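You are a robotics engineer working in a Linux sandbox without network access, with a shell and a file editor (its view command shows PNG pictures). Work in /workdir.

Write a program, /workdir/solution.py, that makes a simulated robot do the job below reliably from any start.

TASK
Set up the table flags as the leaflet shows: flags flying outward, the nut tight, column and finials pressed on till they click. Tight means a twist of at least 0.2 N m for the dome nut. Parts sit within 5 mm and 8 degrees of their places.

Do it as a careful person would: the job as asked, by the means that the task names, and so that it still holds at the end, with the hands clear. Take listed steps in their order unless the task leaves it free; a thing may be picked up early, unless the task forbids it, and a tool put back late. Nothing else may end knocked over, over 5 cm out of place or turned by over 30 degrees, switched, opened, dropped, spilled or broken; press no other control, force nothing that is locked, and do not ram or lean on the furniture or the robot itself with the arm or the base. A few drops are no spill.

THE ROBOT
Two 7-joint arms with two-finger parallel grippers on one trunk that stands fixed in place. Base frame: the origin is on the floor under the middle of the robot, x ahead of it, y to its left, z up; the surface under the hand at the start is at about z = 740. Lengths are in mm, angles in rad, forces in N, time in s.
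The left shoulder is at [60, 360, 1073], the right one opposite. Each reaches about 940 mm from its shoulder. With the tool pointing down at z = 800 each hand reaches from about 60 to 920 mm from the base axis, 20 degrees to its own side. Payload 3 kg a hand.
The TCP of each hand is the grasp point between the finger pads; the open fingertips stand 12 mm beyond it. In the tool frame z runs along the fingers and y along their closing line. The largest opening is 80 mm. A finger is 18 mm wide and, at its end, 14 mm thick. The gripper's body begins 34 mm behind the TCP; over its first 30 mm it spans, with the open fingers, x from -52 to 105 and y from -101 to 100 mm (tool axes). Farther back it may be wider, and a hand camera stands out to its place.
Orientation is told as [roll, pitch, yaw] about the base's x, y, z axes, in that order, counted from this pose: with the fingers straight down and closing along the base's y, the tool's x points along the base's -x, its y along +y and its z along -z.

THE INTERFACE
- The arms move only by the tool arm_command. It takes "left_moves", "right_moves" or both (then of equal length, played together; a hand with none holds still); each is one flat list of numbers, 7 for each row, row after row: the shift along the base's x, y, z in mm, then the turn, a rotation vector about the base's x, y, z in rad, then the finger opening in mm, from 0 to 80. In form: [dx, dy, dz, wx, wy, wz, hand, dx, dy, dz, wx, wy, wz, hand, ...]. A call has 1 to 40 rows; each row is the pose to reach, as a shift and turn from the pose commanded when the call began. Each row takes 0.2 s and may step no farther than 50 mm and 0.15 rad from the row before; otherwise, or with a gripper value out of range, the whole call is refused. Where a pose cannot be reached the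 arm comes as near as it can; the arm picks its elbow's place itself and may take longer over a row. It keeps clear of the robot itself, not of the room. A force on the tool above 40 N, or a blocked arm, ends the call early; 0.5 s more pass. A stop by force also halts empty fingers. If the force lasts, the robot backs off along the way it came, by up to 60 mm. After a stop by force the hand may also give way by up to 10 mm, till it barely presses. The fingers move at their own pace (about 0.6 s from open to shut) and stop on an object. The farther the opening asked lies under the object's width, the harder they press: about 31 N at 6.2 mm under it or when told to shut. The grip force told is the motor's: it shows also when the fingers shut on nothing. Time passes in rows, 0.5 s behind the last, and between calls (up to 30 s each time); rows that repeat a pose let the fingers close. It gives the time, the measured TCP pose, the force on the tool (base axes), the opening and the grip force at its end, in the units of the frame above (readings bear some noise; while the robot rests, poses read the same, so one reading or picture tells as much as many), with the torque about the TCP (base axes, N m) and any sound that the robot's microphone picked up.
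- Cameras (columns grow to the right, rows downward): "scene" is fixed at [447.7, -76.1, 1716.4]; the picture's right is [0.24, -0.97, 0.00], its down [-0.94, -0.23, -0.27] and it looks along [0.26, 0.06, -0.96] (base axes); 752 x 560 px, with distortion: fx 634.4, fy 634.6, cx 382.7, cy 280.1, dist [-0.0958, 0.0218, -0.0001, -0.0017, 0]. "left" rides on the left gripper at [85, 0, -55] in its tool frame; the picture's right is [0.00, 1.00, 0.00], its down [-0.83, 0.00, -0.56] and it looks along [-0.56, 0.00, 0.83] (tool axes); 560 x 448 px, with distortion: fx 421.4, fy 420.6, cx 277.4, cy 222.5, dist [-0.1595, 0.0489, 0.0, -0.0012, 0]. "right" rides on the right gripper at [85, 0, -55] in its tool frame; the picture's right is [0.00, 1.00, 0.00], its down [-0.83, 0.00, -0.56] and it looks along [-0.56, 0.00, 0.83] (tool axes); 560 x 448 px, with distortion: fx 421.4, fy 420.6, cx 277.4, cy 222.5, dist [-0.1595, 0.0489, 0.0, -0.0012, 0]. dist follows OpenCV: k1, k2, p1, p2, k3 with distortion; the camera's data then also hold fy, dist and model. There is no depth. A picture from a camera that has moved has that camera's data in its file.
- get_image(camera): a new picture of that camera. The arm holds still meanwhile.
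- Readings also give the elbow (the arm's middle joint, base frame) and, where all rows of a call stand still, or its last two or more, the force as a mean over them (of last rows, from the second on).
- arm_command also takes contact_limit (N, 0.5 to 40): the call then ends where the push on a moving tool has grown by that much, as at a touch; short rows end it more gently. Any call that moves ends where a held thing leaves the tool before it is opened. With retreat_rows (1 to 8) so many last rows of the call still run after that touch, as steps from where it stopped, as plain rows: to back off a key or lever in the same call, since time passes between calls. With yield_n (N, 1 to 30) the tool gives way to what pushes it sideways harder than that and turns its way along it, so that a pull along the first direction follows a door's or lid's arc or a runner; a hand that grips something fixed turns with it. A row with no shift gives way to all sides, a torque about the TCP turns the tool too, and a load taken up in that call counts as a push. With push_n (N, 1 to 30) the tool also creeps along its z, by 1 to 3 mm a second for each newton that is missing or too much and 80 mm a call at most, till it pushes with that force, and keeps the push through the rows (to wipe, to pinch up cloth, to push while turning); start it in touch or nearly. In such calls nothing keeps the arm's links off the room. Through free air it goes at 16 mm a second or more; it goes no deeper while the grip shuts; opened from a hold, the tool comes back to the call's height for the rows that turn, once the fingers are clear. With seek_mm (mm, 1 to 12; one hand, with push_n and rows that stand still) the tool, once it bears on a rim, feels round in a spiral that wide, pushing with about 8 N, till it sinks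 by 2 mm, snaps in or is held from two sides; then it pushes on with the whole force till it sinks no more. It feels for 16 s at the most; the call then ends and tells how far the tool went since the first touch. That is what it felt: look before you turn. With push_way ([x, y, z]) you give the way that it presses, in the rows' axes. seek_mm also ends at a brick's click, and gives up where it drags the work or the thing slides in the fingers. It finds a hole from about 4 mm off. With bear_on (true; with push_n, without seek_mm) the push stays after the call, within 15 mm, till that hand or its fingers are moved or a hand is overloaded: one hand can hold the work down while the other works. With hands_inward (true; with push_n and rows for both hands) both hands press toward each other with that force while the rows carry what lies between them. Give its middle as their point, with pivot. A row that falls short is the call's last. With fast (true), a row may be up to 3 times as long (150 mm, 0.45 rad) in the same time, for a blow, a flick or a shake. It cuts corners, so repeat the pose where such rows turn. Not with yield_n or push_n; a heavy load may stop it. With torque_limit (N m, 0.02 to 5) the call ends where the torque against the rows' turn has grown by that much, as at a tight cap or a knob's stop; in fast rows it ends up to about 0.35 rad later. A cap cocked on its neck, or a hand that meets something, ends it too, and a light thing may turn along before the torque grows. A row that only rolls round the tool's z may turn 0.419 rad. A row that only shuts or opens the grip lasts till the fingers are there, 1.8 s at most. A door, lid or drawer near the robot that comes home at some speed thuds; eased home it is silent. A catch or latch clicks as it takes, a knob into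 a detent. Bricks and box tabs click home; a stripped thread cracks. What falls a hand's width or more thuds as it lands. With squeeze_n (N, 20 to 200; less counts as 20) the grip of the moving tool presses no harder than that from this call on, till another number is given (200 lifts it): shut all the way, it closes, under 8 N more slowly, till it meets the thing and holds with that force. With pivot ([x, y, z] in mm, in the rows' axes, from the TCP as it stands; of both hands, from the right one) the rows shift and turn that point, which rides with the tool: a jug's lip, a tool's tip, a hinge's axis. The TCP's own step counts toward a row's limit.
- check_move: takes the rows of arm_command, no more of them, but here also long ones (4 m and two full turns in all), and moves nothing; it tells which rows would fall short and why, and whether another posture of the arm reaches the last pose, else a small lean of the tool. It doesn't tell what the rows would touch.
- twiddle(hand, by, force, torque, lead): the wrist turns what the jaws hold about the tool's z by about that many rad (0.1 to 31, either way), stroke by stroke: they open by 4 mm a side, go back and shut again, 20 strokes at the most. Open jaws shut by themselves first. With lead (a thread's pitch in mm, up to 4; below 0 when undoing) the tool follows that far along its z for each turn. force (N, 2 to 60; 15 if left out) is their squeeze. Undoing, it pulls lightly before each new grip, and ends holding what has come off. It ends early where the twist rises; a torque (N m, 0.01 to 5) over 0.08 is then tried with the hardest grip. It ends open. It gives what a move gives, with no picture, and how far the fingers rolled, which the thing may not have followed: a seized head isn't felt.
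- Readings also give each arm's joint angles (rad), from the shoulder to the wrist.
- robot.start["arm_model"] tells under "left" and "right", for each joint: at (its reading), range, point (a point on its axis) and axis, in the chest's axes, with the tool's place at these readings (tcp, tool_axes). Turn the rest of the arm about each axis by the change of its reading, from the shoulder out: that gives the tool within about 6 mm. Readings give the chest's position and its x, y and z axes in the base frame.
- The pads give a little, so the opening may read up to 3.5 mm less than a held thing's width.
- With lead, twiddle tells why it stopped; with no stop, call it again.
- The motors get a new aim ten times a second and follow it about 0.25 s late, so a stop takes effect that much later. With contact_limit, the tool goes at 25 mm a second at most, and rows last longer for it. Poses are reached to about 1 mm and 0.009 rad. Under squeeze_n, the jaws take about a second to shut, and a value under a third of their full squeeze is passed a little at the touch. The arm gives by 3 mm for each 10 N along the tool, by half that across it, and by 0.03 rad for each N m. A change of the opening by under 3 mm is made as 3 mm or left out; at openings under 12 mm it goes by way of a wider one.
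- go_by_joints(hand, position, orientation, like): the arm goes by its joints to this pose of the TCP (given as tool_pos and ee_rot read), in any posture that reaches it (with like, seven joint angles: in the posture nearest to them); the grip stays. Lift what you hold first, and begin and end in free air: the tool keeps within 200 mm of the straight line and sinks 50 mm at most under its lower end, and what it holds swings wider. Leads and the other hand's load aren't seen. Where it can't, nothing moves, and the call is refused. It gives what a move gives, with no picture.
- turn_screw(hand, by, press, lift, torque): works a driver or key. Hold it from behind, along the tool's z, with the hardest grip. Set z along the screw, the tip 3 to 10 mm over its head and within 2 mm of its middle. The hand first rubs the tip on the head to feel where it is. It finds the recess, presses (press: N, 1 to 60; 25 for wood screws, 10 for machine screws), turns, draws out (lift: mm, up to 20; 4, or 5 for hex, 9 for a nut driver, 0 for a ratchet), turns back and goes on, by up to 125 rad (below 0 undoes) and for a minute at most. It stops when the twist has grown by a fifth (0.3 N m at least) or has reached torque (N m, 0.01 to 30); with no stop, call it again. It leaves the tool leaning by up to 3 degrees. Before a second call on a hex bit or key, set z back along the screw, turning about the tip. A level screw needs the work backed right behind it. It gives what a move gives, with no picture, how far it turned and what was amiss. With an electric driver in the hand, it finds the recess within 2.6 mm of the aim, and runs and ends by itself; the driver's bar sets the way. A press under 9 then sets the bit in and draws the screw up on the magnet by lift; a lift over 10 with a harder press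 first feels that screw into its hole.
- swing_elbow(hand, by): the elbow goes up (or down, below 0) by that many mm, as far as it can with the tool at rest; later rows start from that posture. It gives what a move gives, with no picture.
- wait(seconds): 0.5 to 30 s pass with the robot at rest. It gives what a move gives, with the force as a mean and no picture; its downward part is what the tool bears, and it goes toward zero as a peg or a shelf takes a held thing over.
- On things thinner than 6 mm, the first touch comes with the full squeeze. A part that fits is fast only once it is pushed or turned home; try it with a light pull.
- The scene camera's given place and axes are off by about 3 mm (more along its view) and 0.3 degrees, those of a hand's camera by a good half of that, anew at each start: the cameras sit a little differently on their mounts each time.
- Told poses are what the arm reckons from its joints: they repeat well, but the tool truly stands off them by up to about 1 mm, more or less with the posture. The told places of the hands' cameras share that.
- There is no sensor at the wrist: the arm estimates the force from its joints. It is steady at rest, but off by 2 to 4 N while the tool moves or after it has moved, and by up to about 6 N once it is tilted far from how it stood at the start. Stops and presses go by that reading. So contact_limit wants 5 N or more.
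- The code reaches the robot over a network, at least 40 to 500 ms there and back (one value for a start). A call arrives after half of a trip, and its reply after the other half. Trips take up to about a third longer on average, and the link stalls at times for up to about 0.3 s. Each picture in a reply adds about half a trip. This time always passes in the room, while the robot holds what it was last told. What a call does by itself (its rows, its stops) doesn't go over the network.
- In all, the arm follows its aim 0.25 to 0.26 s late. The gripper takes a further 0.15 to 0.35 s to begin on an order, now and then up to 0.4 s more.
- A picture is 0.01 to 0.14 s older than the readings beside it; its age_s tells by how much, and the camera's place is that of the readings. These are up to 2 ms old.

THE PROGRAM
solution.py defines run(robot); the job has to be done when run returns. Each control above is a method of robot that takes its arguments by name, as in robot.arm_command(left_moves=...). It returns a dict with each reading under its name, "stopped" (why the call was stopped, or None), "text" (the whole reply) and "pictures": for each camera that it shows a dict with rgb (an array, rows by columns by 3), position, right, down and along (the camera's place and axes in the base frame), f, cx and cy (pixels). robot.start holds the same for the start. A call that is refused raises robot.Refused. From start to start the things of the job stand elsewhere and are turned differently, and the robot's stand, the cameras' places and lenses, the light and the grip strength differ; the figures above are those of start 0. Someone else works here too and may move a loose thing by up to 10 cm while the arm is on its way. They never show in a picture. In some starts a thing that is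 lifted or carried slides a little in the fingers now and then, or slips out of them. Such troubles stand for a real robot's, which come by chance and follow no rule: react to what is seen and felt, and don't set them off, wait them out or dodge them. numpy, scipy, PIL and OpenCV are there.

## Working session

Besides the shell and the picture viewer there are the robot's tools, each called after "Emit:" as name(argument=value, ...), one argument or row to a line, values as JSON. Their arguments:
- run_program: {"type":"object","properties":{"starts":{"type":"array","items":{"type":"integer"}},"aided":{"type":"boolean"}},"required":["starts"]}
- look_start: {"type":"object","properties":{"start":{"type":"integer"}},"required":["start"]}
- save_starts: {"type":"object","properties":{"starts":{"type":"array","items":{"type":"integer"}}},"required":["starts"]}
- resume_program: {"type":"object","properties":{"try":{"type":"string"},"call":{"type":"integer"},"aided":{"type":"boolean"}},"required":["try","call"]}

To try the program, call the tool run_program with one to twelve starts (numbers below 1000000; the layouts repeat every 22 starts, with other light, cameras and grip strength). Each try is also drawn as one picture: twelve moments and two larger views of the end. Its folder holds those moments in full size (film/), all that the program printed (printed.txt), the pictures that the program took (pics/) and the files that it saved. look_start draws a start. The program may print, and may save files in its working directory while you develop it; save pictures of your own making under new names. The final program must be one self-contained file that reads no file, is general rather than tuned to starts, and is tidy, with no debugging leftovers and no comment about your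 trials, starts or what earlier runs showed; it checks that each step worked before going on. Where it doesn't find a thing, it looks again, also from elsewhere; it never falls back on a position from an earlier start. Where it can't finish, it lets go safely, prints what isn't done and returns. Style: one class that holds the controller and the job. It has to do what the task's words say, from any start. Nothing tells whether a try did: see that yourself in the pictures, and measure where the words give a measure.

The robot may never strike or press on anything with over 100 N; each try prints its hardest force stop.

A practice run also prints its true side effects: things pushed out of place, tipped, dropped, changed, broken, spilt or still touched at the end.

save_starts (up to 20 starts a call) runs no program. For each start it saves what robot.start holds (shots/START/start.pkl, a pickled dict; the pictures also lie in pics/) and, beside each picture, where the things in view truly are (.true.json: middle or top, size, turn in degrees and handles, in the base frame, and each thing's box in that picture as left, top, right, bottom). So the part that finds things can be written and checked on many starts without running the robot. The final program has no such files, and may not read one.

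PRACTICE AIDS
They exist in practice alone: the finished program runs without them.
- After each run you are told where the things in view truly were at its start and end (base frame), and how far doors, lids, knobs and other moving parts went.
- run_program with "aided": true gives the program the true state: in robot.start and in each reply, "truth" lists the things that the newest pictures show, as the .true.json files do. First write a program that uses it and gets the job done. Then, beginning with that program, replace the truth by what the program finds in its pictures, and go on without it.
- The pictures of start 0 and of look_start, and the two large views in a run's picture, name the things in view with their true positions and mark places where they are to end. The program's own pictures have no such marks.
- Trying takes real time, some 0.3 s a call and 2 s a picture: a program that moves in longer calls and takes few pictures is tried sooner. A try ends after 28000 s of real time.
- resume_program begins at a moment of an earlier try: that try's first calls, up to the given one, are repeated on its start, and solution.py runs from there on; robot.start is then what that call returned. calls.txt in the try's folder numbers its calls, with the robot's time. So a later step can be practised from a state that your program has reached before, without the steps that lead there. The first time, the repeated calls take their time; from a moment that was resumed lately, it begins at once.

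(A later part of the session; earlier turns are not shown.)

```bash
cd /workdir && wc -l src/*.py && cat src/g_job.py
```

```text
   208 src/a_head.py
   135 src/b_shapes.py
   315 src/c_vision.py
   340 src/d_room.py
   124 src/e_move.py
   264 src/f_look.py
   700 src/g_job.py
  2086 total

    # ------------------------------------------------------------- taking and putting

    def grip(self, thing, plan):
        """Shuts the fingers on a thing as planned, after close looks at it."""
        hand, opening = plan.hand, self.opening_for(thing, plan.grasp)
        if abs(self.joints(hand)[2]) > 1.4:
            self.park(hand)
        self.accept(thing, 1, plan.source)
        self.balked.append(thing.pose @ plan.grasp)  # till the grip has worked
        above = self.drawn_back(hand, thing.pose @ plan.grasp, thing, opening)
        self.travel(hand, above, opening=opening)
        self.mind_forearm(hand, thing.pose @ plan.grasp)
        views = []
        for back in (20, 0):
            views.append(self.photograph(hand))
            if not self.refresh(thing, views) and not self.giver and not thing.fitted:
                self.glide(hand, above)
                raise self.lose(thing, "is not where it was")
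            goal = thing.pose @ plan.grasp @ shift(z=-back)
            if self.feel(hand, goal, 10, 4) and norm((self.tool[hand] - goal)[:3, 3]) > 2.5:
                self.glide(hand, above)
                raise Mishap(f"the hand touched something on its way to the {thing.name}")
        if self.push(hand, UP) > 5 and not self.giver:
            self.ease_off(hand, UP, -2)
        self.set_fingers(hand, 0)
        if not 3.5 < self.reading[hand + "_width"] < opening - 3:
            self.let_go(hand, opening, above)
            raise Mishap(f"the fingers missed the {thing.name}")
        self.balked.pop()

    def take_hold(self, thing, plan):
        """Grips a thing and notes how it sits in the fingers, which centre it between them."""
        self.grip(thing, plan)
        miss = inv(self.tool[plan.hand]) @ thing.pose @ plan.grasp
        thing.grip = thing.taken = motion([miss[0, 3], 0, miss[2, 3], 0, rotation_vector(miss)[1], 0]) @ inv(plan.grasp)
        self.held[plan.hand], thing.on, thing.tries = thing, None, 0

    def pick(self, thing, plan):
        """Takes a thing as planned, from where it rests or from the other hand."""
        hand, giver = plan.hand, self.giver
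        if self.held[hand] is thing:
            return
        self.take_hold(thing, plan)
        if giver:
            self.held[giver.hand] = self.giver = None
            try:
                self.set_fingers(giver.hand, min(self.reading[giver.hand + "_width"] + 15, 80))
            finally:
                self.withdraw(giver.hand)
            return
        start = self.tool[hand]
        if self.feel(hand, shift(*self.lift_out(thing) * self.way_up(thing.pose)) @ start, 20, 3):
            self.feel(hand, start, 20, 3)
            self.leave(hand, thing)
            raise Mishap(f"the {thing.name} sticks")

    def let_go(self, hand, opening, away):
        """Opens the fingers and draws the hand away."""
        if self.held[hand]:
            self.held[hand].grip = self.held[hand] = None
        self.set_fingers(hand, opening)
        self.glide(hand, away, 0.6)

    def leave(self, hand, thing):
        """Lets go of a thing that rests, and draws the hand straight back."""
        opening = self.opening_for(thing, inv(thing.grip))
        self.let_go(hand, opening, self.drawn_back(hand, self.tool[hand], thing, opening))

    def ease_off(self, hand, axis, idle):
        """Backs off along the axis till the tool barely presses."""
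        excess = self.push(hand, axis) - idle - 2
        if excess > 2:
            self.send(hand, [shift(*0.3 * excess * axis) @ self.tool[hand]])

    def put_down(self, hand, thing, pose, ceiling=HIGH):
        """Sets the held thing down on the table."""
        self.travel(hand, shift(z=self.lift_out(thing)) @ pose @ inv(thing.grip), ceiling)
        self.mind_forearm(hand, pose @ inv(thing.grip))
        self.feel(hand, shift(z=-25) @ pose @ inv(thing.grip), 10 if thing.kind == "base" else 7, 1.5)
        self.ease_off(hand, UP, 0)
        self.leave(hand, thing)
        thing.pose = pose
        if not self.refresh(thing, [self.photograph(hand)]):
            raise self.lose(thing, "does not rest where it was put")

    def lay_down(self, hand):
        """Lowers the held thing over the table till it touches something, and lets go of it."""
        thing = self.held[hand]
        inward = np.maximum(self.corner + 50 - carry(thing.pose, thing.points)[:, :2].min(0), 0)
        if inward.any() and thing.kind != "base":
            self.travel(hand, shift(*inward) @ self.tool[hand])
        while self.tool[hand][2, 3] > TABLE and not self.feel(hand, shift(z=-120) @ self.tool[hand], 8, 4):
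            continue
        self.ease_off(hand, UP, 0)
        self.let_go(hand, min(self.reading[hand + "_width"] + 16, 80), shift(z=50) @ self.tool[hand])
        raise self.lose(thing, "had to be laid down")

    def plan_aside(self, thing, keep_off=()):
        """A plan to move a part to a free place, or None. One that lies upside down is righted in stages."""
        if not self.lies(thing):
            return self.plan_resting(thing, SAME, keep_off)
        flat, *others = RESTS[thing.kind]
        tipped, side = heading([thing.pose[2, 2], norm(thing.pose[2, :2])]), 1 if thing.pose[2, 1] > 0 else -1
        for roll, pitch in [flat] + [rest for rest in others if 120 < rest[0] < tipped + 25]:
            rest = turn(x=side * roll) @ turn(z=side * pitch)
            rest = shift(*-carry(rest, thing.middle)[:2], -carry(rest, thing.points)[:, 2].min()) @ rest
            if plan := self.plan_resting(thing, rest, keep_off):
                return plan
        return None

    def plan_resting(self, thing, rest, keep_off):
        """A plan to make a part rest so on a free place near the robot, away from the given points too, or None."""
        lies = self.lies(thing)
        with self.imagining(None if lies else len(STEPS)):
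            stand = self.obstacles([thing] * lies)
        spots = grid(x=(105, 15), y=(375, 15), rz=(180 if lies else thing.period // 2, 45)) + [645, 0, TABLE, 0, 0, 0]
        spots = spots[norm(spots[:, :3] - thing.pose[:3, 3], axis=1).argsort()]
        feet = carry(motion(spots), spread(carry(rest, thing.points) * [1, 1, 0], 8))[..., :2]
        points = np.concatenate([carry(t.pose, t.points) for t in self.known([thing])] + [stand, *keep_off])
        room = np.min([KDTree(points[:, :2]).query(feet)[0], self.inland(feet) - 10,
                       KDTree(points[points[:, 2] > TABLE + 70, :2]).query(feet)[0] - 30], (0, 2))
        makeshift, grasps = None, self.rough_grasps(thing)
        for wanted, nearest in product((45, 30, 15), (30, None)):
            free = spots[room > wanted][:nearest]
            poses = motion(spread(free, 30 if lies else 10 + thing.period // 9)) @ rest if len(free) else []
            while len(poses) and (plan := self.plan(thing, poses, grasps=grasps)):
                with self.imagining(None if lies else STEPS.index(thing.name)):
                    thing.pose = plan.target
                    if (self.plan_offer if lies else self.plan_fitting)(thing):
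                        return plan
                makeshift = makeshift or plan
                poses = poses[norm((poses - plan.target)[:, :2, 3], axis=1) > (20 if lies else 120)]
        return makeshift if thing.moves < 2 else None

    def set_aside(self, thing, keep_off=()):
        """Moves a part to a free place, or first moves the stand if that is in the way."""
        plan = self.plan_aside(thing, keep_off)
        cost = plan.cost if plan else np.inf
        if cost > 40 and not self.holding(thing) and (clearing := self.plan_room(thing, cost - 20)):
            self.move_stand(clearing)
        elif plan:
            self.pick(thing, plan)
            self.put_down(plan.hand, thing, plan.target)
            thing.moves += 1
        else:
            raise Mishap(f"no hand can move the {thing.name}")

    # ------------------------------------------------------------------ fallen parts

    def offer_pose(self, hand, thing, grasp):
        """Where the tool holds a thing upright for the other hand, if it has this grip on it from the side."""
        points, x = self.obstacles([thing]), self.corner[0] + 55
        below = (np.abs(points[:, 0] - x) < 150) & (np.abs(points[:, 1] - 110 * SIDE[hand]) < 260)
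        tool = turn(z=-90 * SIDE[hand] - heading(grasp[:, 2])) @ grasp
        tool[:3, 3] = x, 0, points[below, 2].max(initial=TABLE + 30) + 140
        return tool

    def as_giver(self, hand, tool, width):
        """The hand with points all through it and its wrist, as the other hand has to mind them."""
        boxes = np.r_[self.hand_boxes(hand), self.finger_boxes(width), [[[-90, -90, -280], [90, 90, -150]]]]
        shares = grid(x=(6, 1), y=(6, 1), z=(6, 2))[:, None, :3] / 12 + 0.5
        return Record(hand=hand, points=carry(tool, (boxes[:, 0] + shares * np.ptp(boxes, axis=1)).reshape(-1, 3)))

    def plan_offer(self, thing):
        """The best plan to take up a thing that lies so that the other hand can take it over, or None."""
        points, plans, best = self.obstacles([thing]), [], (np.inf, None)
        flips = [END_FOR_END["flag"]] if thing.kind == "flag" else []
        sources = [thing.pose @ spin for spin in self.spins(thing) + flips]
        for hand, (cost, grasp) in product(HANDS, self.side_grasps(thing)):
            taking, source = self.easiest(hand, thing, sources, grasp, points, self.lift_out(thing), np.inf)
            offer = self.offer_pose(hand, thing, grasp)
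            if source is not None and offer[0, 0] < 0.5:
                plans.append(Record(cost=cost + taking, hand=hand, grasp=grasp, source=source, offer=offer))
        for plan in sorted(plans, key=lambda plan: plan.cost):
            if plan.cost < best[0] - 15:
                with self.imagining():
                    self.giver = self.as_giver(plan.hand, plan.offer, self.opening_for(thing, plan.grasp) - 4)
                    thing.pose = plan.offer @ inv(plan.grasp)
                    passing = self.plan_fitting(thing) if thing.kind not in TIP_SPOTS else \
                        self.plan(thing, [thing.pose], grasps=self.rough_grasps(thing))
                if passing:
                    best = min(best, (plan.cost + passing.cost, plan), key=first)
        return best[1]

    def hold_out(self, thing):
        """Holds a fallen thing upright for the other hand, or first lays it where it can be taken up for that."""
        if thing.kind == "pole":
            self.tell_ends(thing)
        plan = self.plan_offer(thing)
        if plan is None or (plan.cost > 12 and not thing.moves and self.plan_aside(thing)):
            self.set_aside(thing)
            return
        self.pick(thing, plan)
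        self.travel(plan.hand, self.upright(plan.hand, plan.offer))
        try:
            self.glide(plan.hand, plan.offer, 0.7)
        except Mishap:
            self.glide(plan.hand, self.upright(plan.hand, plan.offer))
            raise
        self.giver = self.as_giver(plan.hand, self.tool[plan.hand], self.reading[plan.hand + "_width"])

    # ------------------------------------------------------------------- the base

    @contextmanager
    def imagining(self, steps=None):
        """Lets poses be changed for a thought, first as if so many steps were done, and then puts them back."""
        poses, held, giver = [(thing, thing.pose) for thing in self.things.values()], self.held, self.giver
        try:
            if steps is not None:
                self.held, self.giver = dict.fromkeys(HANDS), None
                self.move_to(self.things["base"], self.site)
                for thing in (self.things[name] for name in STEPS[:steps]):
                    thing.pose = self.seat(thing)[1]
            yield
        finally:
            self.held, self.giver = held, giver
            for thing, pose in poses:
                thing.pose = pose

    def small_parts(self):
        return [t for t in self.known() if t.kind in TIP_SPOTS and not t.fitted]

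    def plan_fitting(self, thing):
        """The best hand and grip to take a thing to its seat, or None."""
        seat = self.seat(thing)[1]
        ignore = [self.things[name] for name in ("nut", "yoke", "column")] if thing.kind == "sign" else []
        grasps = self.grasps(thing)[:1] if thing.kind == "nut" else None
        if grasps and self.holding(thing):
            off_axis = (thing.grip @ grasps[0][1] - SAME)[:3, 2:] * [25, 1]
            if np.abs(off_axis).max() > 1.5:
                return None
        return self.plan(thing, [seat], lift=HANDLING[thing.kind].mouth + 15, grasps=grasps, ignore=ignore)

    def rehearse(self, site):
        """What it would cost to put up poles, flags and sign with the base at this site."""
        cost = 0
        with self.imagining():
            for thing in self.small_parts():
                thing.pose = None
            self.move_to(self.things["base"], site)
            for thing in (self.things[name] for name in STEPS):
                if thing.pose is not None and not thing.fitted:
                    if self.lies(thing):
                        thing.pose = self.seat(thing)[1]
                    plan = self.plan_fitting(thing)
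                    if plan is None:
                        return np.inf
                    cost += plan.cost
                thing.pose = self.seat(thing)[1]
        return cost

    def choose_site(self):
        """A pose for the base, facing the robot, at which both arms can do all the steps."""
        base, small = self.things["base"], self.small_parts()
        fixed = self.obstacles([base, *small])
        middle = np.mean([self.things[hand + " holder"].pose[1, 3] for hand in HANDS])
        sites = []
        for x, y, *_, yaw in grid(x=(60, 20), y=(80, 20), rz=(30, 15)):
            site = shift(670 + x, middle + y, TABLE) @ turn(z=yaw - 90)
            nut = carry(site @ BASE_SEATS["nut"], [0, 0, 13.5])
            reach = min(self.strain(hand, shift(*nut) @ DOWN) for hand in HANDS)
            if self.least_gap(base.boxes, site, fixed) > 10 and reach < np.inf \
                    and norm(fixed[fixed[:, 2] > nut[2] + 25, :2] - nut[:2], axis=1).min() > 122:
                in_way = sum(self.least_gap(base.boxes, site, carry(t.pose, t.points)) < 14 for t in small)
                sites.append((reach + 6 * in_way + abs(x - 20) / 20 + abs(y) / 20 + abs(yaw) / 10, site))
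        sites.sort(key=first)
        awkward = [thing for thing in small if self.fetching_cost(thing) > 28]
        best = np.inf, None
        for tried, (cost, site) in enumerate(sites):
            if tried >= (30 if awkward else 10) and best[1] is not None:
                break
            self.site = site
            cost += self.rehearse(site)
            for thing in awkward:
< truncated lines 285-410 >
...self):
        """A small part that would be hard to get at in its turn and is best fetched now, or None."""
        for thing in sorted(self.small_parts(), key=lambda t: STEPS.index(t.name)):
            with self.imagining(STEPS.index(thing.name)):
                plan = self.plan_fitting(thing)
            if plan and (plan.cost < 14 or thing.taken is not None):
                continue
            if self.fetching_cost(thing) < min(self.fetching_costs_later(thing)) + 2 and self.plan_aside(thing):
                return thing
        return None

    # ------------------------------------------------------------------ fitting parts

    def line_up(self, hand, thing, spin):
        """Looks at the held thing and its seat from two sides, and returns the seat."""
        height = shift(z=HANDLING[thing.kind].mouth + 14)
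        views = []
        for aside in (-34, 34):
            tool = self.seat(thing)[1] @ spin @ height @ inv(thing.grip)
            points, load = self.obstacles([thing]), (thing.boxes, thing.grip)
            free = [pose for pose in (tool @ shift(y=aside), tool @ shift(y=aside / 2))
                    if self.clearance(hand, pose, self.reading[hand + "_width"], points, load) > 5
                    and self.strain(hand, pose, slack=5) < np.inf]
            self.travel(hand, (free + [tool])[0])
            views.append(self.photograph(hand))
            slid = self.refit_grip(hand, thing, views[-1:])
        self.refit_grip(hand, thing, views[-1:] if slid else views)
        if thing.kind == "nut" and not self.plan_fitting(thing):
            raise Mishap("the nut has slid in the fingers")
        support = self.seat(thing)[0]
        if self.facing(support, support.pose, views, 0.15) and not self.refresh(support, views):
            raise Mishap(f"the {support.name} is not where it was")
        return self.seat(thing)[1] @ spin

    def lower(self, hand, thing, seat):
        """Feels the held thing down onto its seat, and returns how far above it the thing stopped."""
        mouth = HANDLING[thing.kind].mouth
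        for height in (mouth + 8, mouth + 5, mouth + 3):
            self.idle = self.push(hand, seat[:3, 2])
            if self.feel(hand, seat @ shift(z=height) @ inv(thing.grip), 9):
                return (inv(seat) @ thing.pose)[2, 3]
        self.idle = self.push(hand, seat[:3, 2])
        end = 3 if thing.kind == "sign" else -1.5
        for height, step in ((mouth - 5, 1), (5, 4 if mouth > 30 else 1), (end, 1)):
            goal = seat @ shift(z=height) @ inv(thing.grip)
            if height < (inv(seat) @ thing.pose)[2, 3] and self.feel(hand, goal, 7, step):
                break
        return (inv(seat) @ thing.pose)[2, 3]

    def press(self, hand, thing, seat, most):
        """Presses the held thing along its seat's axis with growing force, and tells whether it clicked."""
        axis = seat[:3, 2]
        for _ in range(30):
            force = self.push(hand, axis) - self.idle
            if "snap" in self.heard or force > most or (inv(seat) @ thing.pose)[2, 3] < -4:
                break
            self.send(hand, [shift(*-(1.5 if force < most - 6 else 0.7) * axis) @ self.tool[hand]])
        return "snap" in self.heard

    def insert(self, hand, thing, spin):
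        """Puts the held thing into its seat, feeling round where it lands on the rim, and returns the seat."""
        handling = HANDLING[thing.kind]
        for attempt, (along, across) in enumerate(TRIALS):
            if attempt % 5 == 0:
                seat = self.line_up(hand, thing, spin)
            closing = self.tool[hand][:3, 1]
            aim = shift(*along * np.cross(closing, seat[:3, 2]) + across * closing) @ seat
            self.heard = ""
            self.mind_forearm(hand, aim @ inv(thing.grip))
            height = self.lower(hand, thing, aim)
            above = aim @ shift(z=max(height, handling.mouth) + 12) @ inv(thing.grip)
            if height > handling.home:
                self.press(hand, thing, aim, 8)
            is_in = (inv(aim) @ thing.pose)[2, 3] <= handling.home
            if not is_in:
                self.glide(hand, above)
            elif thing.kind in TIP_SPOTS:
                return aim
            if self.refit_grip(hand, thing, [self.photograph(hand)]) \
                    and (not is_in or norm((inv(aim) @ thing.pose)[:2, 3]) > 8):
                self.feel(hand, above, 15, 4)
                raise Mishap(f"the {thing.name} has slid in the fingers")
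            if is_in:
                return aim
        raise Mishap(f"the {thing.name} does not go in")

    def roll(self, hand, angle, step=22, sink=0, **options):
        """Turns the upright tool clockwise as it sinks, and returns how far it came and whether it was stopped."""
        start, rows = self.tool[hand], int(abs(angle) / step) + 1
        stopped = self.send(hand, [shift(z=-share * sink) @ start @ turn(z=share * angle)
                                   for share in np.arange(1, rows + 1) / rows], **options)
        return self.attitude(hand, start)[1] - self.attitude(hand, self.tool[hand])[1], stopped

    def screw_on(self, hand):
        """Runs the nut in the fingers down its thread, stroke by stroke, till it has borne the twist five times."""
        top = self.tool[hand][:3, 3] + (min(self.turned, THREAD) / 360 + 2) * UP
        middle = self.attitude(hand, self.tool[hand])[2] - 45 * SIDE[hand]
        most, stops = max(self.turned, THREAD) + 500, 0
        while stops < 5:
            if self.reading[hand + "_width"] < 15:
                self.turned = 0
                raise self.lose(self.things["nut"], "has come off its thread")
            if self.turned > most:
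                raise Mishap("the nut does not get tight")
            room = self.attitude(hand, self.tool[hand])[1] - (middle - 138)
            if stops or room < 30:
                self.set_fingers(hand, NUT_OPENING)
                back = 20 if stops and room < 240 else 276 - room
                self.roll(hand, -back)
                room += back
                self.glide(hand, shift(*top - min(self.turned, THREAD) / 360 * UP) @ turn(z=middle - 138 + room) @ DOWN)
                self.set_fingers(hand, 0)
            slack = THREAD - 100 - self.turned
            angle, step = (min(room, slack), 22) if slack > 20 and not stops else (min(room, 60), 3)
            twist = TWIST if self.turned < THREAD + 100 else LEAST_TWIST
            angle, stopped = self.roll(hand, angle, step, angle / 360, torque_limit=twist)
            self.turned += angle
            stops = stops + stopped if stopped or self.turned > THREAD else 0
        if self.turned < THREAD - 500:
            raise Mishap("the nut jams on its thread")
        self.tight = True

    def tighten(self, hand=None):
        """Screws the nut tight, with the hand that is on it or else with a new grip."""
        if hand is None:
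            nut = self.things["nut"]
            nut.pose = self.seat(nut)[1] @ shift(z=max(THREAD - self.turned, 0) / 360 + 0.5)
            plan = self.plan_fitting(nut)
            if plan is None:
                raise Mishap("no hand can get at the nut")
            self.grip(nut, plan)
            hand = plan.hand
        try:
            self.screw_on(hand)
        finally:
            self.let_go(hand, HANDLING["nut"].opening, shift(z=42) @ self.tool[hand])
        self.look_at_stand()

    def install(self, thing):
        """Fits a part to the stand, or moves it to where that can be done."""
        plan = self.plan_fitting(thing)
        if plan is None or (self.giver and thing.kind in TIP_SPOTS and plan.cost > 22):
            self.set_aside(thing)
            return
        hand, seat = plan.hand, self.seat(thing)[1]
        if thing.on:
            self.take_hold(thing, plan)
            self.idle, self.heard = self.push(hand, seat[:3, 2]), ""
        else:
            self.pick(thing, plan)
            seat = self.insert(hand, thing, inv(seat) @ plan.target)
        clicked = thing.kind not in CLICKING or self.press(hand, thing, seat, 32)
        axis = seat[:3, 2]
        self.ease_off(hand, axis, self.idle)
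        if not clicked and not self.feel(hand, shift(*25 * axis) @ self.tool[hand], 5, 1):
            raise Mishap(f"the {thing.name} does not click")
        self.held[hand] = thing.grip = None
        thing.on, thing.pose = self.seat(thing)
        thing.fitted = True
        if thing.kind == "nut":
            self.tighten(hand)
            return
        opening = 13 if thing.kind == "sign" else HANDLING[thing.kind].opening
        self.let_go(hand, opening, shift(*42 * axis) @ self.tool[hand])
        if not self.refresh(thing, [self.photograph(hand)]):
            raise self.lose(thing, "is not in its place")

    def is_askew(self, thing):
        """Whether a fitted part that has play to turn is turned out of line."""
        return thing.fitted and abs(heading((inv(self.seat(thing)[1]) @ thing.pose)[:, 0])) > PLAY[thing.kind].angle

    def straighten(self, thing):
        """Turns such a part into line by shutting the fingers on it where it should be."""
        play, seat, points, options = PLAY[thing.kind], self.seat(thing)[1], self.obstacles([thing]), []
        for hand, yaw, tilt in product(HANDS, (0, 180), (-24, -12, 0, 12, 24)):
            tool = seat @ shift(*play.spot) @ turn(y=tilt) @ turn(z=yaw) @ DOWN
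            gap = self.clearance(hand, tool, play.opening, points)
            options.append((self.strain(hand, tool) + abs(tilt) / 6 - min(gap, 15) if gap > 2 else np.inf, hand, tool))
        cost, hand, tool = min(options, key=first)
        thing.nudges += 1
        if cost == np.inf:
            raise Mishap(f"no hand can turn the {thing.name}")
        above = tool @ shift(z=-45)
        self.travel(hand, above, opening=play.opening)
        self.mind_forearm(hand, tool)
        grasp = inv(thing.pose) @ tool
        if not self.refresh(thing, [self.photograph(hand)]):
            raise Mishap(f"the {thing.name} is not where it was")
        if not self.feel(hand, thing.pose @ grasp, 6, 4):
            self.set_fingers(hand, play.shut)
        self.let_go(hand, play.opening, above)

    # ---------------------------------------------------------------------- the job

    def give_up_hold(self, thing):
        """Gets a thing out of the hand: onto a free place if that can be done, else right where it is."""
        hand = self.holding(thing)
        if self.giver:
            self.giver = None
            self.glide(hand, self.upright(hand, self.tool[hand]))
        elif thing.kind != "base" and thing.tries < 5 and self.plan_aside(thing):
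            self.set_aside(thing)
            return
        self.lay_down(hand)

    def advance(self):
        """Does the next thing that there is to do, and tells whether the job is done."""
        base, yoke = self.things["base"], self.things["yoke"]
        due, held = self.due(), self.held["left"] or self.held["right"]
        for thing in self.things.values():
            if thing.pose is None and (thing is due or self.site is None):
                raise Mishap(f"the {thing.name} is not to be seen")
        if self.site is None:
            left, right = (self.things[hand + " finial"] for hand in HANDS)
            left.pose, right.pose = sorted((left.pose, right.pose), key=lambda pose: -pose[1, 3])
            self.site = self.choose_site()
        if self.things["column"].fitted:
            self.site = base.pose
        placed = norm((base.pose - self.site)[:2, 3]) < 6 and norm(rotation_vector(inv(self.site) @ base.pose)) < 5
        if held and (held.tries > 2 or held is base):
            self.give_up_hold(held)
        elif held:
            (self.install if placed and held is due else self.set_aside)(held)
        elif fallen := [t for t in filter(self.lies, self.known())
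                        if (placed and t is due) or self.fetching_cost(t) < np.inf]:
            self.hold_out(fallen[0])
        elif self.things["nut"].fitted and not self.tight:
            self.tighten()
        elif due is self.things["left pole"] and self.is_askew(yoke) and yoke.nudges < 2:
            self.straighten(yoke)
            self.tight = False
        elif awkward := self.awkward_part():
            self.set_aside(awkward)
        elif not placed:
            self.place_base()
        elif due:
            self.install(due)
        else:
            self.look_at_stand()
            stray = [t for t in self.known() if t.kind == "flag" and self.is_askew(t) and t.nudges < 3]
            for flag in stray:
                self.straighten(flag)
            return not stray
        return False

    def look_again(self):
        """Finds out how things stand, at the start or after a mishap."""
        held = self.held["left"] or self.held["right"]
        if not held:
            if self.giver:
                giver, self.giver = self.giver, None
                self.withdraw(giver.hand)
            for hand in HANDS:
                if self.opening[hand] == 0:
                    self.set_fingers(hand, 16)
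                    self.feel(hand, self.tool[hand] @ shift(z=-45), 10, 5)
            self.survey()
        elif self.giver:
            self.park(OTHER[self.giver.hand])
        elif held is self.due() and held.tries < 3:
            self.look_at_stand()

    def clear_hands(self):
        """Lets go of what is held and parks both hands."""
        for hand in sorted(HANDS, key=lambda hand: self.held[hand] is not None):
            for _ in range(4):
                try:
                    if self.held[hand]:
                        self.held[hand].tries += 2
                        self.give_up_hold(self.held[hand])
                    self.park(hand)
                    break
                except self.setbacks as mishap:
                    print(mishap)

    def run(self):
        unsure, mishaps = True, Counter()
        try:
            for _ in range(70):
                try:
                    if unsure:
                        self.look_again()
                    unsure = False
                    if self.advance():
                        break
                except self.setbacks as mishap:
                    print(mishap)
                    unsure = True
                    mishaps[str(mishap)] += 1
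                    for thing in filter(None, self.held.values()):
                        thing.tries += 1
                    if mishaps[str(mishap)] > 4:
                        break
        finally:
            self.clear_hands()
        undone = [f"the {name} is not fitted" for name in STEPS if not self.things[name].fitted]
        undone += ["the nut is not tight"] * (not self.tight)
        undone += [f"the {flag.name} does not fly outward" for flag in self.known()
                   if flag.kind == "flag" and self.is_askew(flag)]
        print("Not done: " + ", ".join(undone) if undone else "The table flags are set up.")
```

```bash
cd /workdir && cat src/f_look.py
```

```text
    # ------------------------------------------------------------------ keeping track

    def riders(self, thing):
        """The thing and all that stands on it."""
        return [thing] + [rider for t in self.known() if t.on is thing for rider in self.riders(t)]

    def move_to(self, thing, pose):
        """Notes a new pose of a thing, and so of all that stands on it."""
        if thing.pose is not None:
            for rider in self.riders(thing)[1:]:
                rider.pose = pose @ inv(thing.pose) @ rider.pose
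        thing.pose = pose

    def lose(self, thing, how):
        """Notes that a thing has to be looked for anew, and returns the mishap."""
        if self.holding(thing):
            self.held[self.holding(thing)] = thing.grip = None
        thing.lost_at, thing.moves = thing.pose, 0
        if thing.kind != "base":
            thing.pose, thing.on, thing.fitted = None, None, False
        return Mishap(f"the {thing.name} {how}")

    def seat(self, thing):
        """The part that a thing is put on, and its pose there."""
        hand, base = thing.name.split()[0], self.things["base"]
        if thing.kind == "pole":
            yoke = self.things["yoke"]
            flip = 180 * (yoke.pose[:3, 0] @ base.pose[:3, 0] * SIDE[hand] > 0)
            return yoke, yoke.pose @ turn(z=flip) @ POLE_SEAT
        if thing.kind in ("flag", "finial"):
            pole = self.things[hand + " pole"]
            outward = heading(-SIDE[hand] * base.pose[:3, 0] @ pole.pose[:3, :3])
            return pole, pole.pose @ turn(z=outward) @ shift(z=COLLAR_TOP if thing.kind == "flag" else POLE_SHOULDER)
        return base, base.pose @ BASE_SEATS[thing.kind]

    def storage(self, thing):
        """The pose of a pole, a flag or the sign in the holder that it comes in."""
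        hand = "left" if thing.kind == "sign" else thing.name.split()[0]
        places = {"pole": HOLDER_SOCKET[hand], "flag": HOLDER_PIN[hand], "sign": HOLDER_SLOT}
        return self.things[hand + " holder"].pose @ places[thing.kind]

    def due(self):
        """The part that is to be fitted next, or None."""
        return next((self.things[name] for name in STEPS if not self.things[name].fitted), None)

    def settle(self, thing, views, pose):
        """The score and the corrected pose of a thing that should be about there."""
        if thing.kind == "pole" and pose[2, 2] > 0.9:
            frame, near, freedom = pose @ shift(z=15), grid(rx=(4, 0.2), ry=(4, 0.2)), (0.7, 0.7, 0.001, 3, 3, 0.001)
        elif thing.kind == "flag" and pose[2, 2] > 0.9:
            frame, near, freedom = pose, grid(x=(4, 1), y=(4, 1), rz=(20, 1)), ON_TABLE
        else:
            frame, freedom = shift(*carry(pose, thing.middle)), ON_TABLE
            swing = 0 if thing.period == 1 and pose[2, 2] > 0.9 else min(8, 200 / thing.radius)
            near = grid(x=(5, 0.7), y=(5, 0.7), rz=(swing, swing / 4 or 1))
        start = self.best_nearby(thing, pose, views, frame, near)[1] @ inv(pose)
        parts = [(thing, start @ pose)] + [(t, start @ pose @ inv(thing.pose) @ t.pose) for t in self.known()
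                                           if t.on is thing and t.kind in ("column", "yoke")]
        pose = self.fit(parts, views, start @ frame, freedom) @ start @ pose
        return self.judge(thing, pose, views), pose

    def accept(self, thing, score, pose):
        """Notes the pose of a thing if its score is good enough, and tells whether it is."""
        thing.score = score
        if score > thing.enough:
            self.move_to(thing, pose)
            if self.holding(thing):
                thing.grip = inv(self.tool[self.holding(thing)]) @ pose
        return score > thing.enough

    def refresh(self, thing, views):
        """Corrects the pose of a thing, and tells whether the views show it."""
        return self.accept(thing, *self.settle(thing, views, thing.pose))

    def refit_grip(self, hand, thing, views):
        """Measures how the held thing sits in the fingers, and tells whether it has slid."""
        tool, grasp = self.tool[hand], inv(thing.taken)
        views = [altered(view, tool=tool, pose=tool @ self.mount[hand]) for view in views]
        firm = tool @ thing.taken
        frame = firm @ shift(*carry(grasp, [0, 0, 5.5])) @ turn(z=heading(grasp[:, 1]) - 90)
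        swivel = 8 if thing.kind == "flag" else 0.01
        sag = np.clip(carry(inv(frame) @ firm, thing.middle)[0], -16, 16)
        sunk = frame @ shift(z=-8) @ turn(y=sag) @ inv(frame) @ firm
        score, slid = self.hunt(thing, sunk, views, frame, (0.8, 0.1, 10, 0.2, 10 + abs(sag) / 2, swivel), 3)
        firm = self.best_nearby(thing, firm, views, frame, grid(rz=(swivel, 0.3)))[1]
        firm = self.fit([(thing, firm)], views, frame, (0.3, 0.2, 0.3, 0.5, 0.5, 0.3)) @ firm
        thing.score = self.judge(thing, firm, views)
        has_slid = score > thing.score + 0.1
        thing.grip = inv(tool) @ (slid if has_slid else firm)
        if has_slid:
            thing.taken, thing.score = thing.grip, score
        self.set_tool(hand, tool)
        return has_slid

    def sweep(self):
        """Views of the whole table from both hands, each time from somewhat different places."""
        views = []
        nearer, aside = ((0, 0), (40, -60), (0, 70))[self.sweeps % 3]
        self.sweeps += 1
        for hand in HANDS:
            taken = []
            for x, y, lean, yaw in SURVEY:
                place = shift(x + np.sign(lean) * nearer, (y + aside) * SIDE[hand], 1090)
                self.travel(hand, place @ turn(y=lean) @ turn(z=yaw) @ DOWN)
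                self.set_fingers(hand, 80)
                taken.append(self.photograph(hand))
            if hand not in self.table_colour:
                self.calibrate(hand, taken)
            views += taken
        return views

    def level_camera(self, hand, views):
        """Finds the camera's tilt about the pads from how its views disagree about the base and the holders."""
        def landing(view, mount, point):
            """Where a point seen in the view comes to lie, at its height, with another mount."""
            eye = view.tool @ mount
            ray = carry(eye @ inv(view.pose), point) - eye[:3, 3]
            return (eye[:3, 3] + ray * (point[2] - eye[2, 3]) / ray[2])[:2]

        views, axes = [view for view in views if view.hand == hand], MOUNT[:3, :2]
        mounts = [self.mount[hand]] + [turn(*axis) @ self.mount[hand] for axis in axes.T]
        rows = [np.c_[np.zeros(2), np.eye(2)]]
        for thing in (self.things[name] for name in ("base", "left holder", "right holder")):
            found = [(view, *self.settle(thing, [view], thing.pose))
                     for view in self.facing(thing, thing.pose, views, 0.6)]
            places = np.array([[landing(view, mount, carry(pose, [0, 0, 14])) for mount in mounts]
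                               for view, score, pose in found if score > 0.4])
            if len(places):
                rows += [place.T for place in places - places.mean(0)]
        rows = np.concatenate(rows)
        tilt = np.linalg.lstsq(rows[:, 1:] - rows[:, :1], -rows[:, 0], rcond=None)[0]
        self.mount[hand] = turn(*axes @ tilt) @ self.mount[hand]
        for view in views:
            view.pose = view.tool @ self.mount[hand]

    def views_of(self, point, distance, but=()):
        """Up to two views of a point, each from another side, by the hand that holds something if there is one."""
        options, views = [], []
        for hand in [hand for hand in HANDS if self.held[hand]] or HANDS:
            load = self.held[hand]
            points = self.obstacles([load])
            for yaw, lean, farther in product(range(0, 360, 30), (-15, 0, 15, 30), (0, 60, 120)):
                tool = turn(z=yaw) @ turn(y=lean) @ DOWN
                tool = shift(*point - carry(tool @ MOUNT, (distance + farther) * np.array([0, -0.12, 1]))) @ tool
                cost = self.strain(hand, tool) + abs(lean) / 20 + farther / 15
                cost += max(0, 50 - self.inland(tool[:3, 3])) / 5 if load else 0
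                view = Record(hand=hand, tool=tool, pose=tool @ MOUNT)
                if cost < np.inf and self.clearance(hand, tool, 80, points, load and (load.boxes, load.grip)) > 15 \
                        and self.in_sight(view, point[None], [load, *but])[0]:
                    options.append((cost, hand, yaw, tool))
        while options and len(views) < 2:
            _, hand, yaw, tool = min(options, key=first)
            self.travel(hand, tool)
            if not self.held[hand]:
                self.set_fingers(hand, 80)
            views.append(self.photograph(hand))
            options = [option for option in options if option[1] == hand and abs(wrap(option[2] - yaw)) >= 90]
        return views

    def locate(self, thing, views):
        """Finds a thing anywhere in the views, standing as it came, and tells whether it did."""
        hand = thing.name.split()[0]
        guesses, found = [] if thing.pose is None else [thing.pose], []
        if thing.kind in ("pole", "sign"):
            guesses.append(self.storage(thing))
        elif thing.kind == "leaflet":
            found = self.search(thing, views, around=shift(1200) @ turn(z=-90), reach=500, swing=35)
        elif thing.kind == "flag":
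            found = self.search(thing, views, shift(z=12))
        elif thing.kind != "holder":
            found = self.search(thing, views)
        elif thing.pose is None:
            pin = self.things[hand + " flag"].pose
            guesses.append(self.best_nearby(thing, pin @ inv(HOLDER_PIN[hand]), views, pin, grid(rz=(30, 1)))[1])
        else:
            found = self.search(thing, views, around=thing.pose, reach=130, swing=30)
        return self.accept(thing, *best_of(found + [self.settle(thing, views, pose) for pose in guesses]))

    def find_again(self, thing, views):
        """Finds a lost part, on its seat or wherever and however it lies, and tells whether it did."""
        seated = self.settle(thing, views, self.seat(thing)[1]) if thing is self.due() else (0, None)
        found = self.search_fallen(thing, views, around=thing.lost_at, reach=200)
        if thing.kind in ("pole", "flag", "sign"):
            found.append(self.settle(thing, views, self.storage(thing)))
        if best_of(found + [seated])[0] < 1.5 * thing.enough:
            found += self.search_fallen(thing, views)
        score, pose = best_of(found)
        if seated[0] > max(score, 1.5 * thing.enough):
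            thing.on, thing.fitted = self.seat(thing)[0], thing.kind not in CLICKING
            return self.accept(thing, seated[0], seated[1] @ shift(z=0 if thing.fitted else 2))
        if pose is not None and (pose[2, 2] < 0.99 or thing.kind in TIP_SPOTS):
            thing.pose = pose
            close = self.views_of(carry(pose, thing.middle), 120 + thing.radius, [thing])
            thing.pose, views = None, close if len(close) > 1 else views + close
            found = self.search_fallen(thing, views, LEANS if thing.kind in TIP_SPOTS else (), [pose],
                                       around=pose @ shift(*thing.middle), reach=thing.radius)
            score, pose = best_of(found)
        if score and thing.period == 1:
            pose = pose @ turn(z=heading(pose[2]))
        return self.accept(thing, 1.3 * score, pose)

    def narrowing(self, pole, pose, views):
        """How much the upper end of a pole at this pose looks unlike the shaft next to it, as only its tip does."""
        changes = [0.85]  # halfway between those of tip and foot
        for view in views:
            patch = carry(turn(z=heading(carry(inv(pose), view.pose[:3, 3]))), grid(y=(2.8, 0.4), z=(3, 1))[:, :3])
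            points = carry(pose @ shift(z=POLE_SHOULDER), np.r_[patch + 5 * UP, patch - 7 * UP])
            pixels = self.project(view, points)
            if self.lookup(view.open, pixels).all() and self.in_sight(view, points, [pole]).all():
                end, shaft = np.split(self.lookup(view.tones, pixels), 2)
                changes.append(norm(end - shaft, axis=1).mean())
        return np.mean(changes)

    def tell_ends(self, pole):
        """Looks closely at both ends of a fallen pole, and notes which of them is its tip."""
        poses = pole.pose, pole.pose @ END_FOR_END["pole"]
        views = [view for pose in poses for view in self.views_of(carry(pose, POLE_SHOULDER * UP), 180, [pole])]
        pole.pose = max(poses, key=lambda pose: self.narrowing(pole, pose, views))

    def refresh_stand(self, views):
        """Corrects the poses of the fitted parts, from the bottom up."""
        for thing in (self.things[name] for name in STEPS):
            if thing.fitted:
                thing.pose = self.seat(thing)[1]
                if thing.kind not in ("column", "nut"):
                    self.refresh(thing, views)

    def look_at_stand(self):
        """Looks at the base from close by, and corrects its pose and those of the parts on it."""
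        base = self.things["base"]
        top = max(carry(t.pose, t.points)[:, 2].max() for t in self.riders(base)) - TABLE
        views = self.views_of(carry(base.pose, 0.45 * top * UP), 200 + 0.5 * top, self.riders(base))
        if not self.locate(base, views):
            raise self.lose(base, "is not to be seen")
        self.refresh_stand(views)

    def locate_all(self, kinds, views):
        """Locates the loose things of these kinds; parts that have gone are noted as lost."""
        for kind, thing in product(kinds, self.things.values()):
            if thing.kind != kind or thing.fitted or (kind in RESTS and thing.lost_at is not None):
                continue
            was_known = kind in RESTS and thing.pose is not None
            if was_known and self.refresh(thing, views) and thing.score > 1.6 * thing.enough:
                continue
            if was_known:
                self.lose(thing, "is not where it was")
            elif not self.locate(thing, views) and (thing.pose is None or kind == "base"):
                raise Mishap(f"the {thing.name} is not to be seen")

    def survey(self):
        """Looks over the table and finds everything."""
        views = self.sweep()
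        if self.site is None:
            self.measure_table(views)
            self.locate_all(("leaflet", "base", "flag", "holder"), views)
            for hand in HANDS:
                self.level_camera(hand, views)
        self.locate_all(("leaflet", "base"), views)
        self.refresh_stand(views)
        self.locate_all(("holder", "flag", "pole", "sign", "yoke", "finial", "nut", "column"), views)
        for thing in self.things.values():
            if thing.pose is not None or self.find_again(thing, views):
                thing.lost_at = None
```

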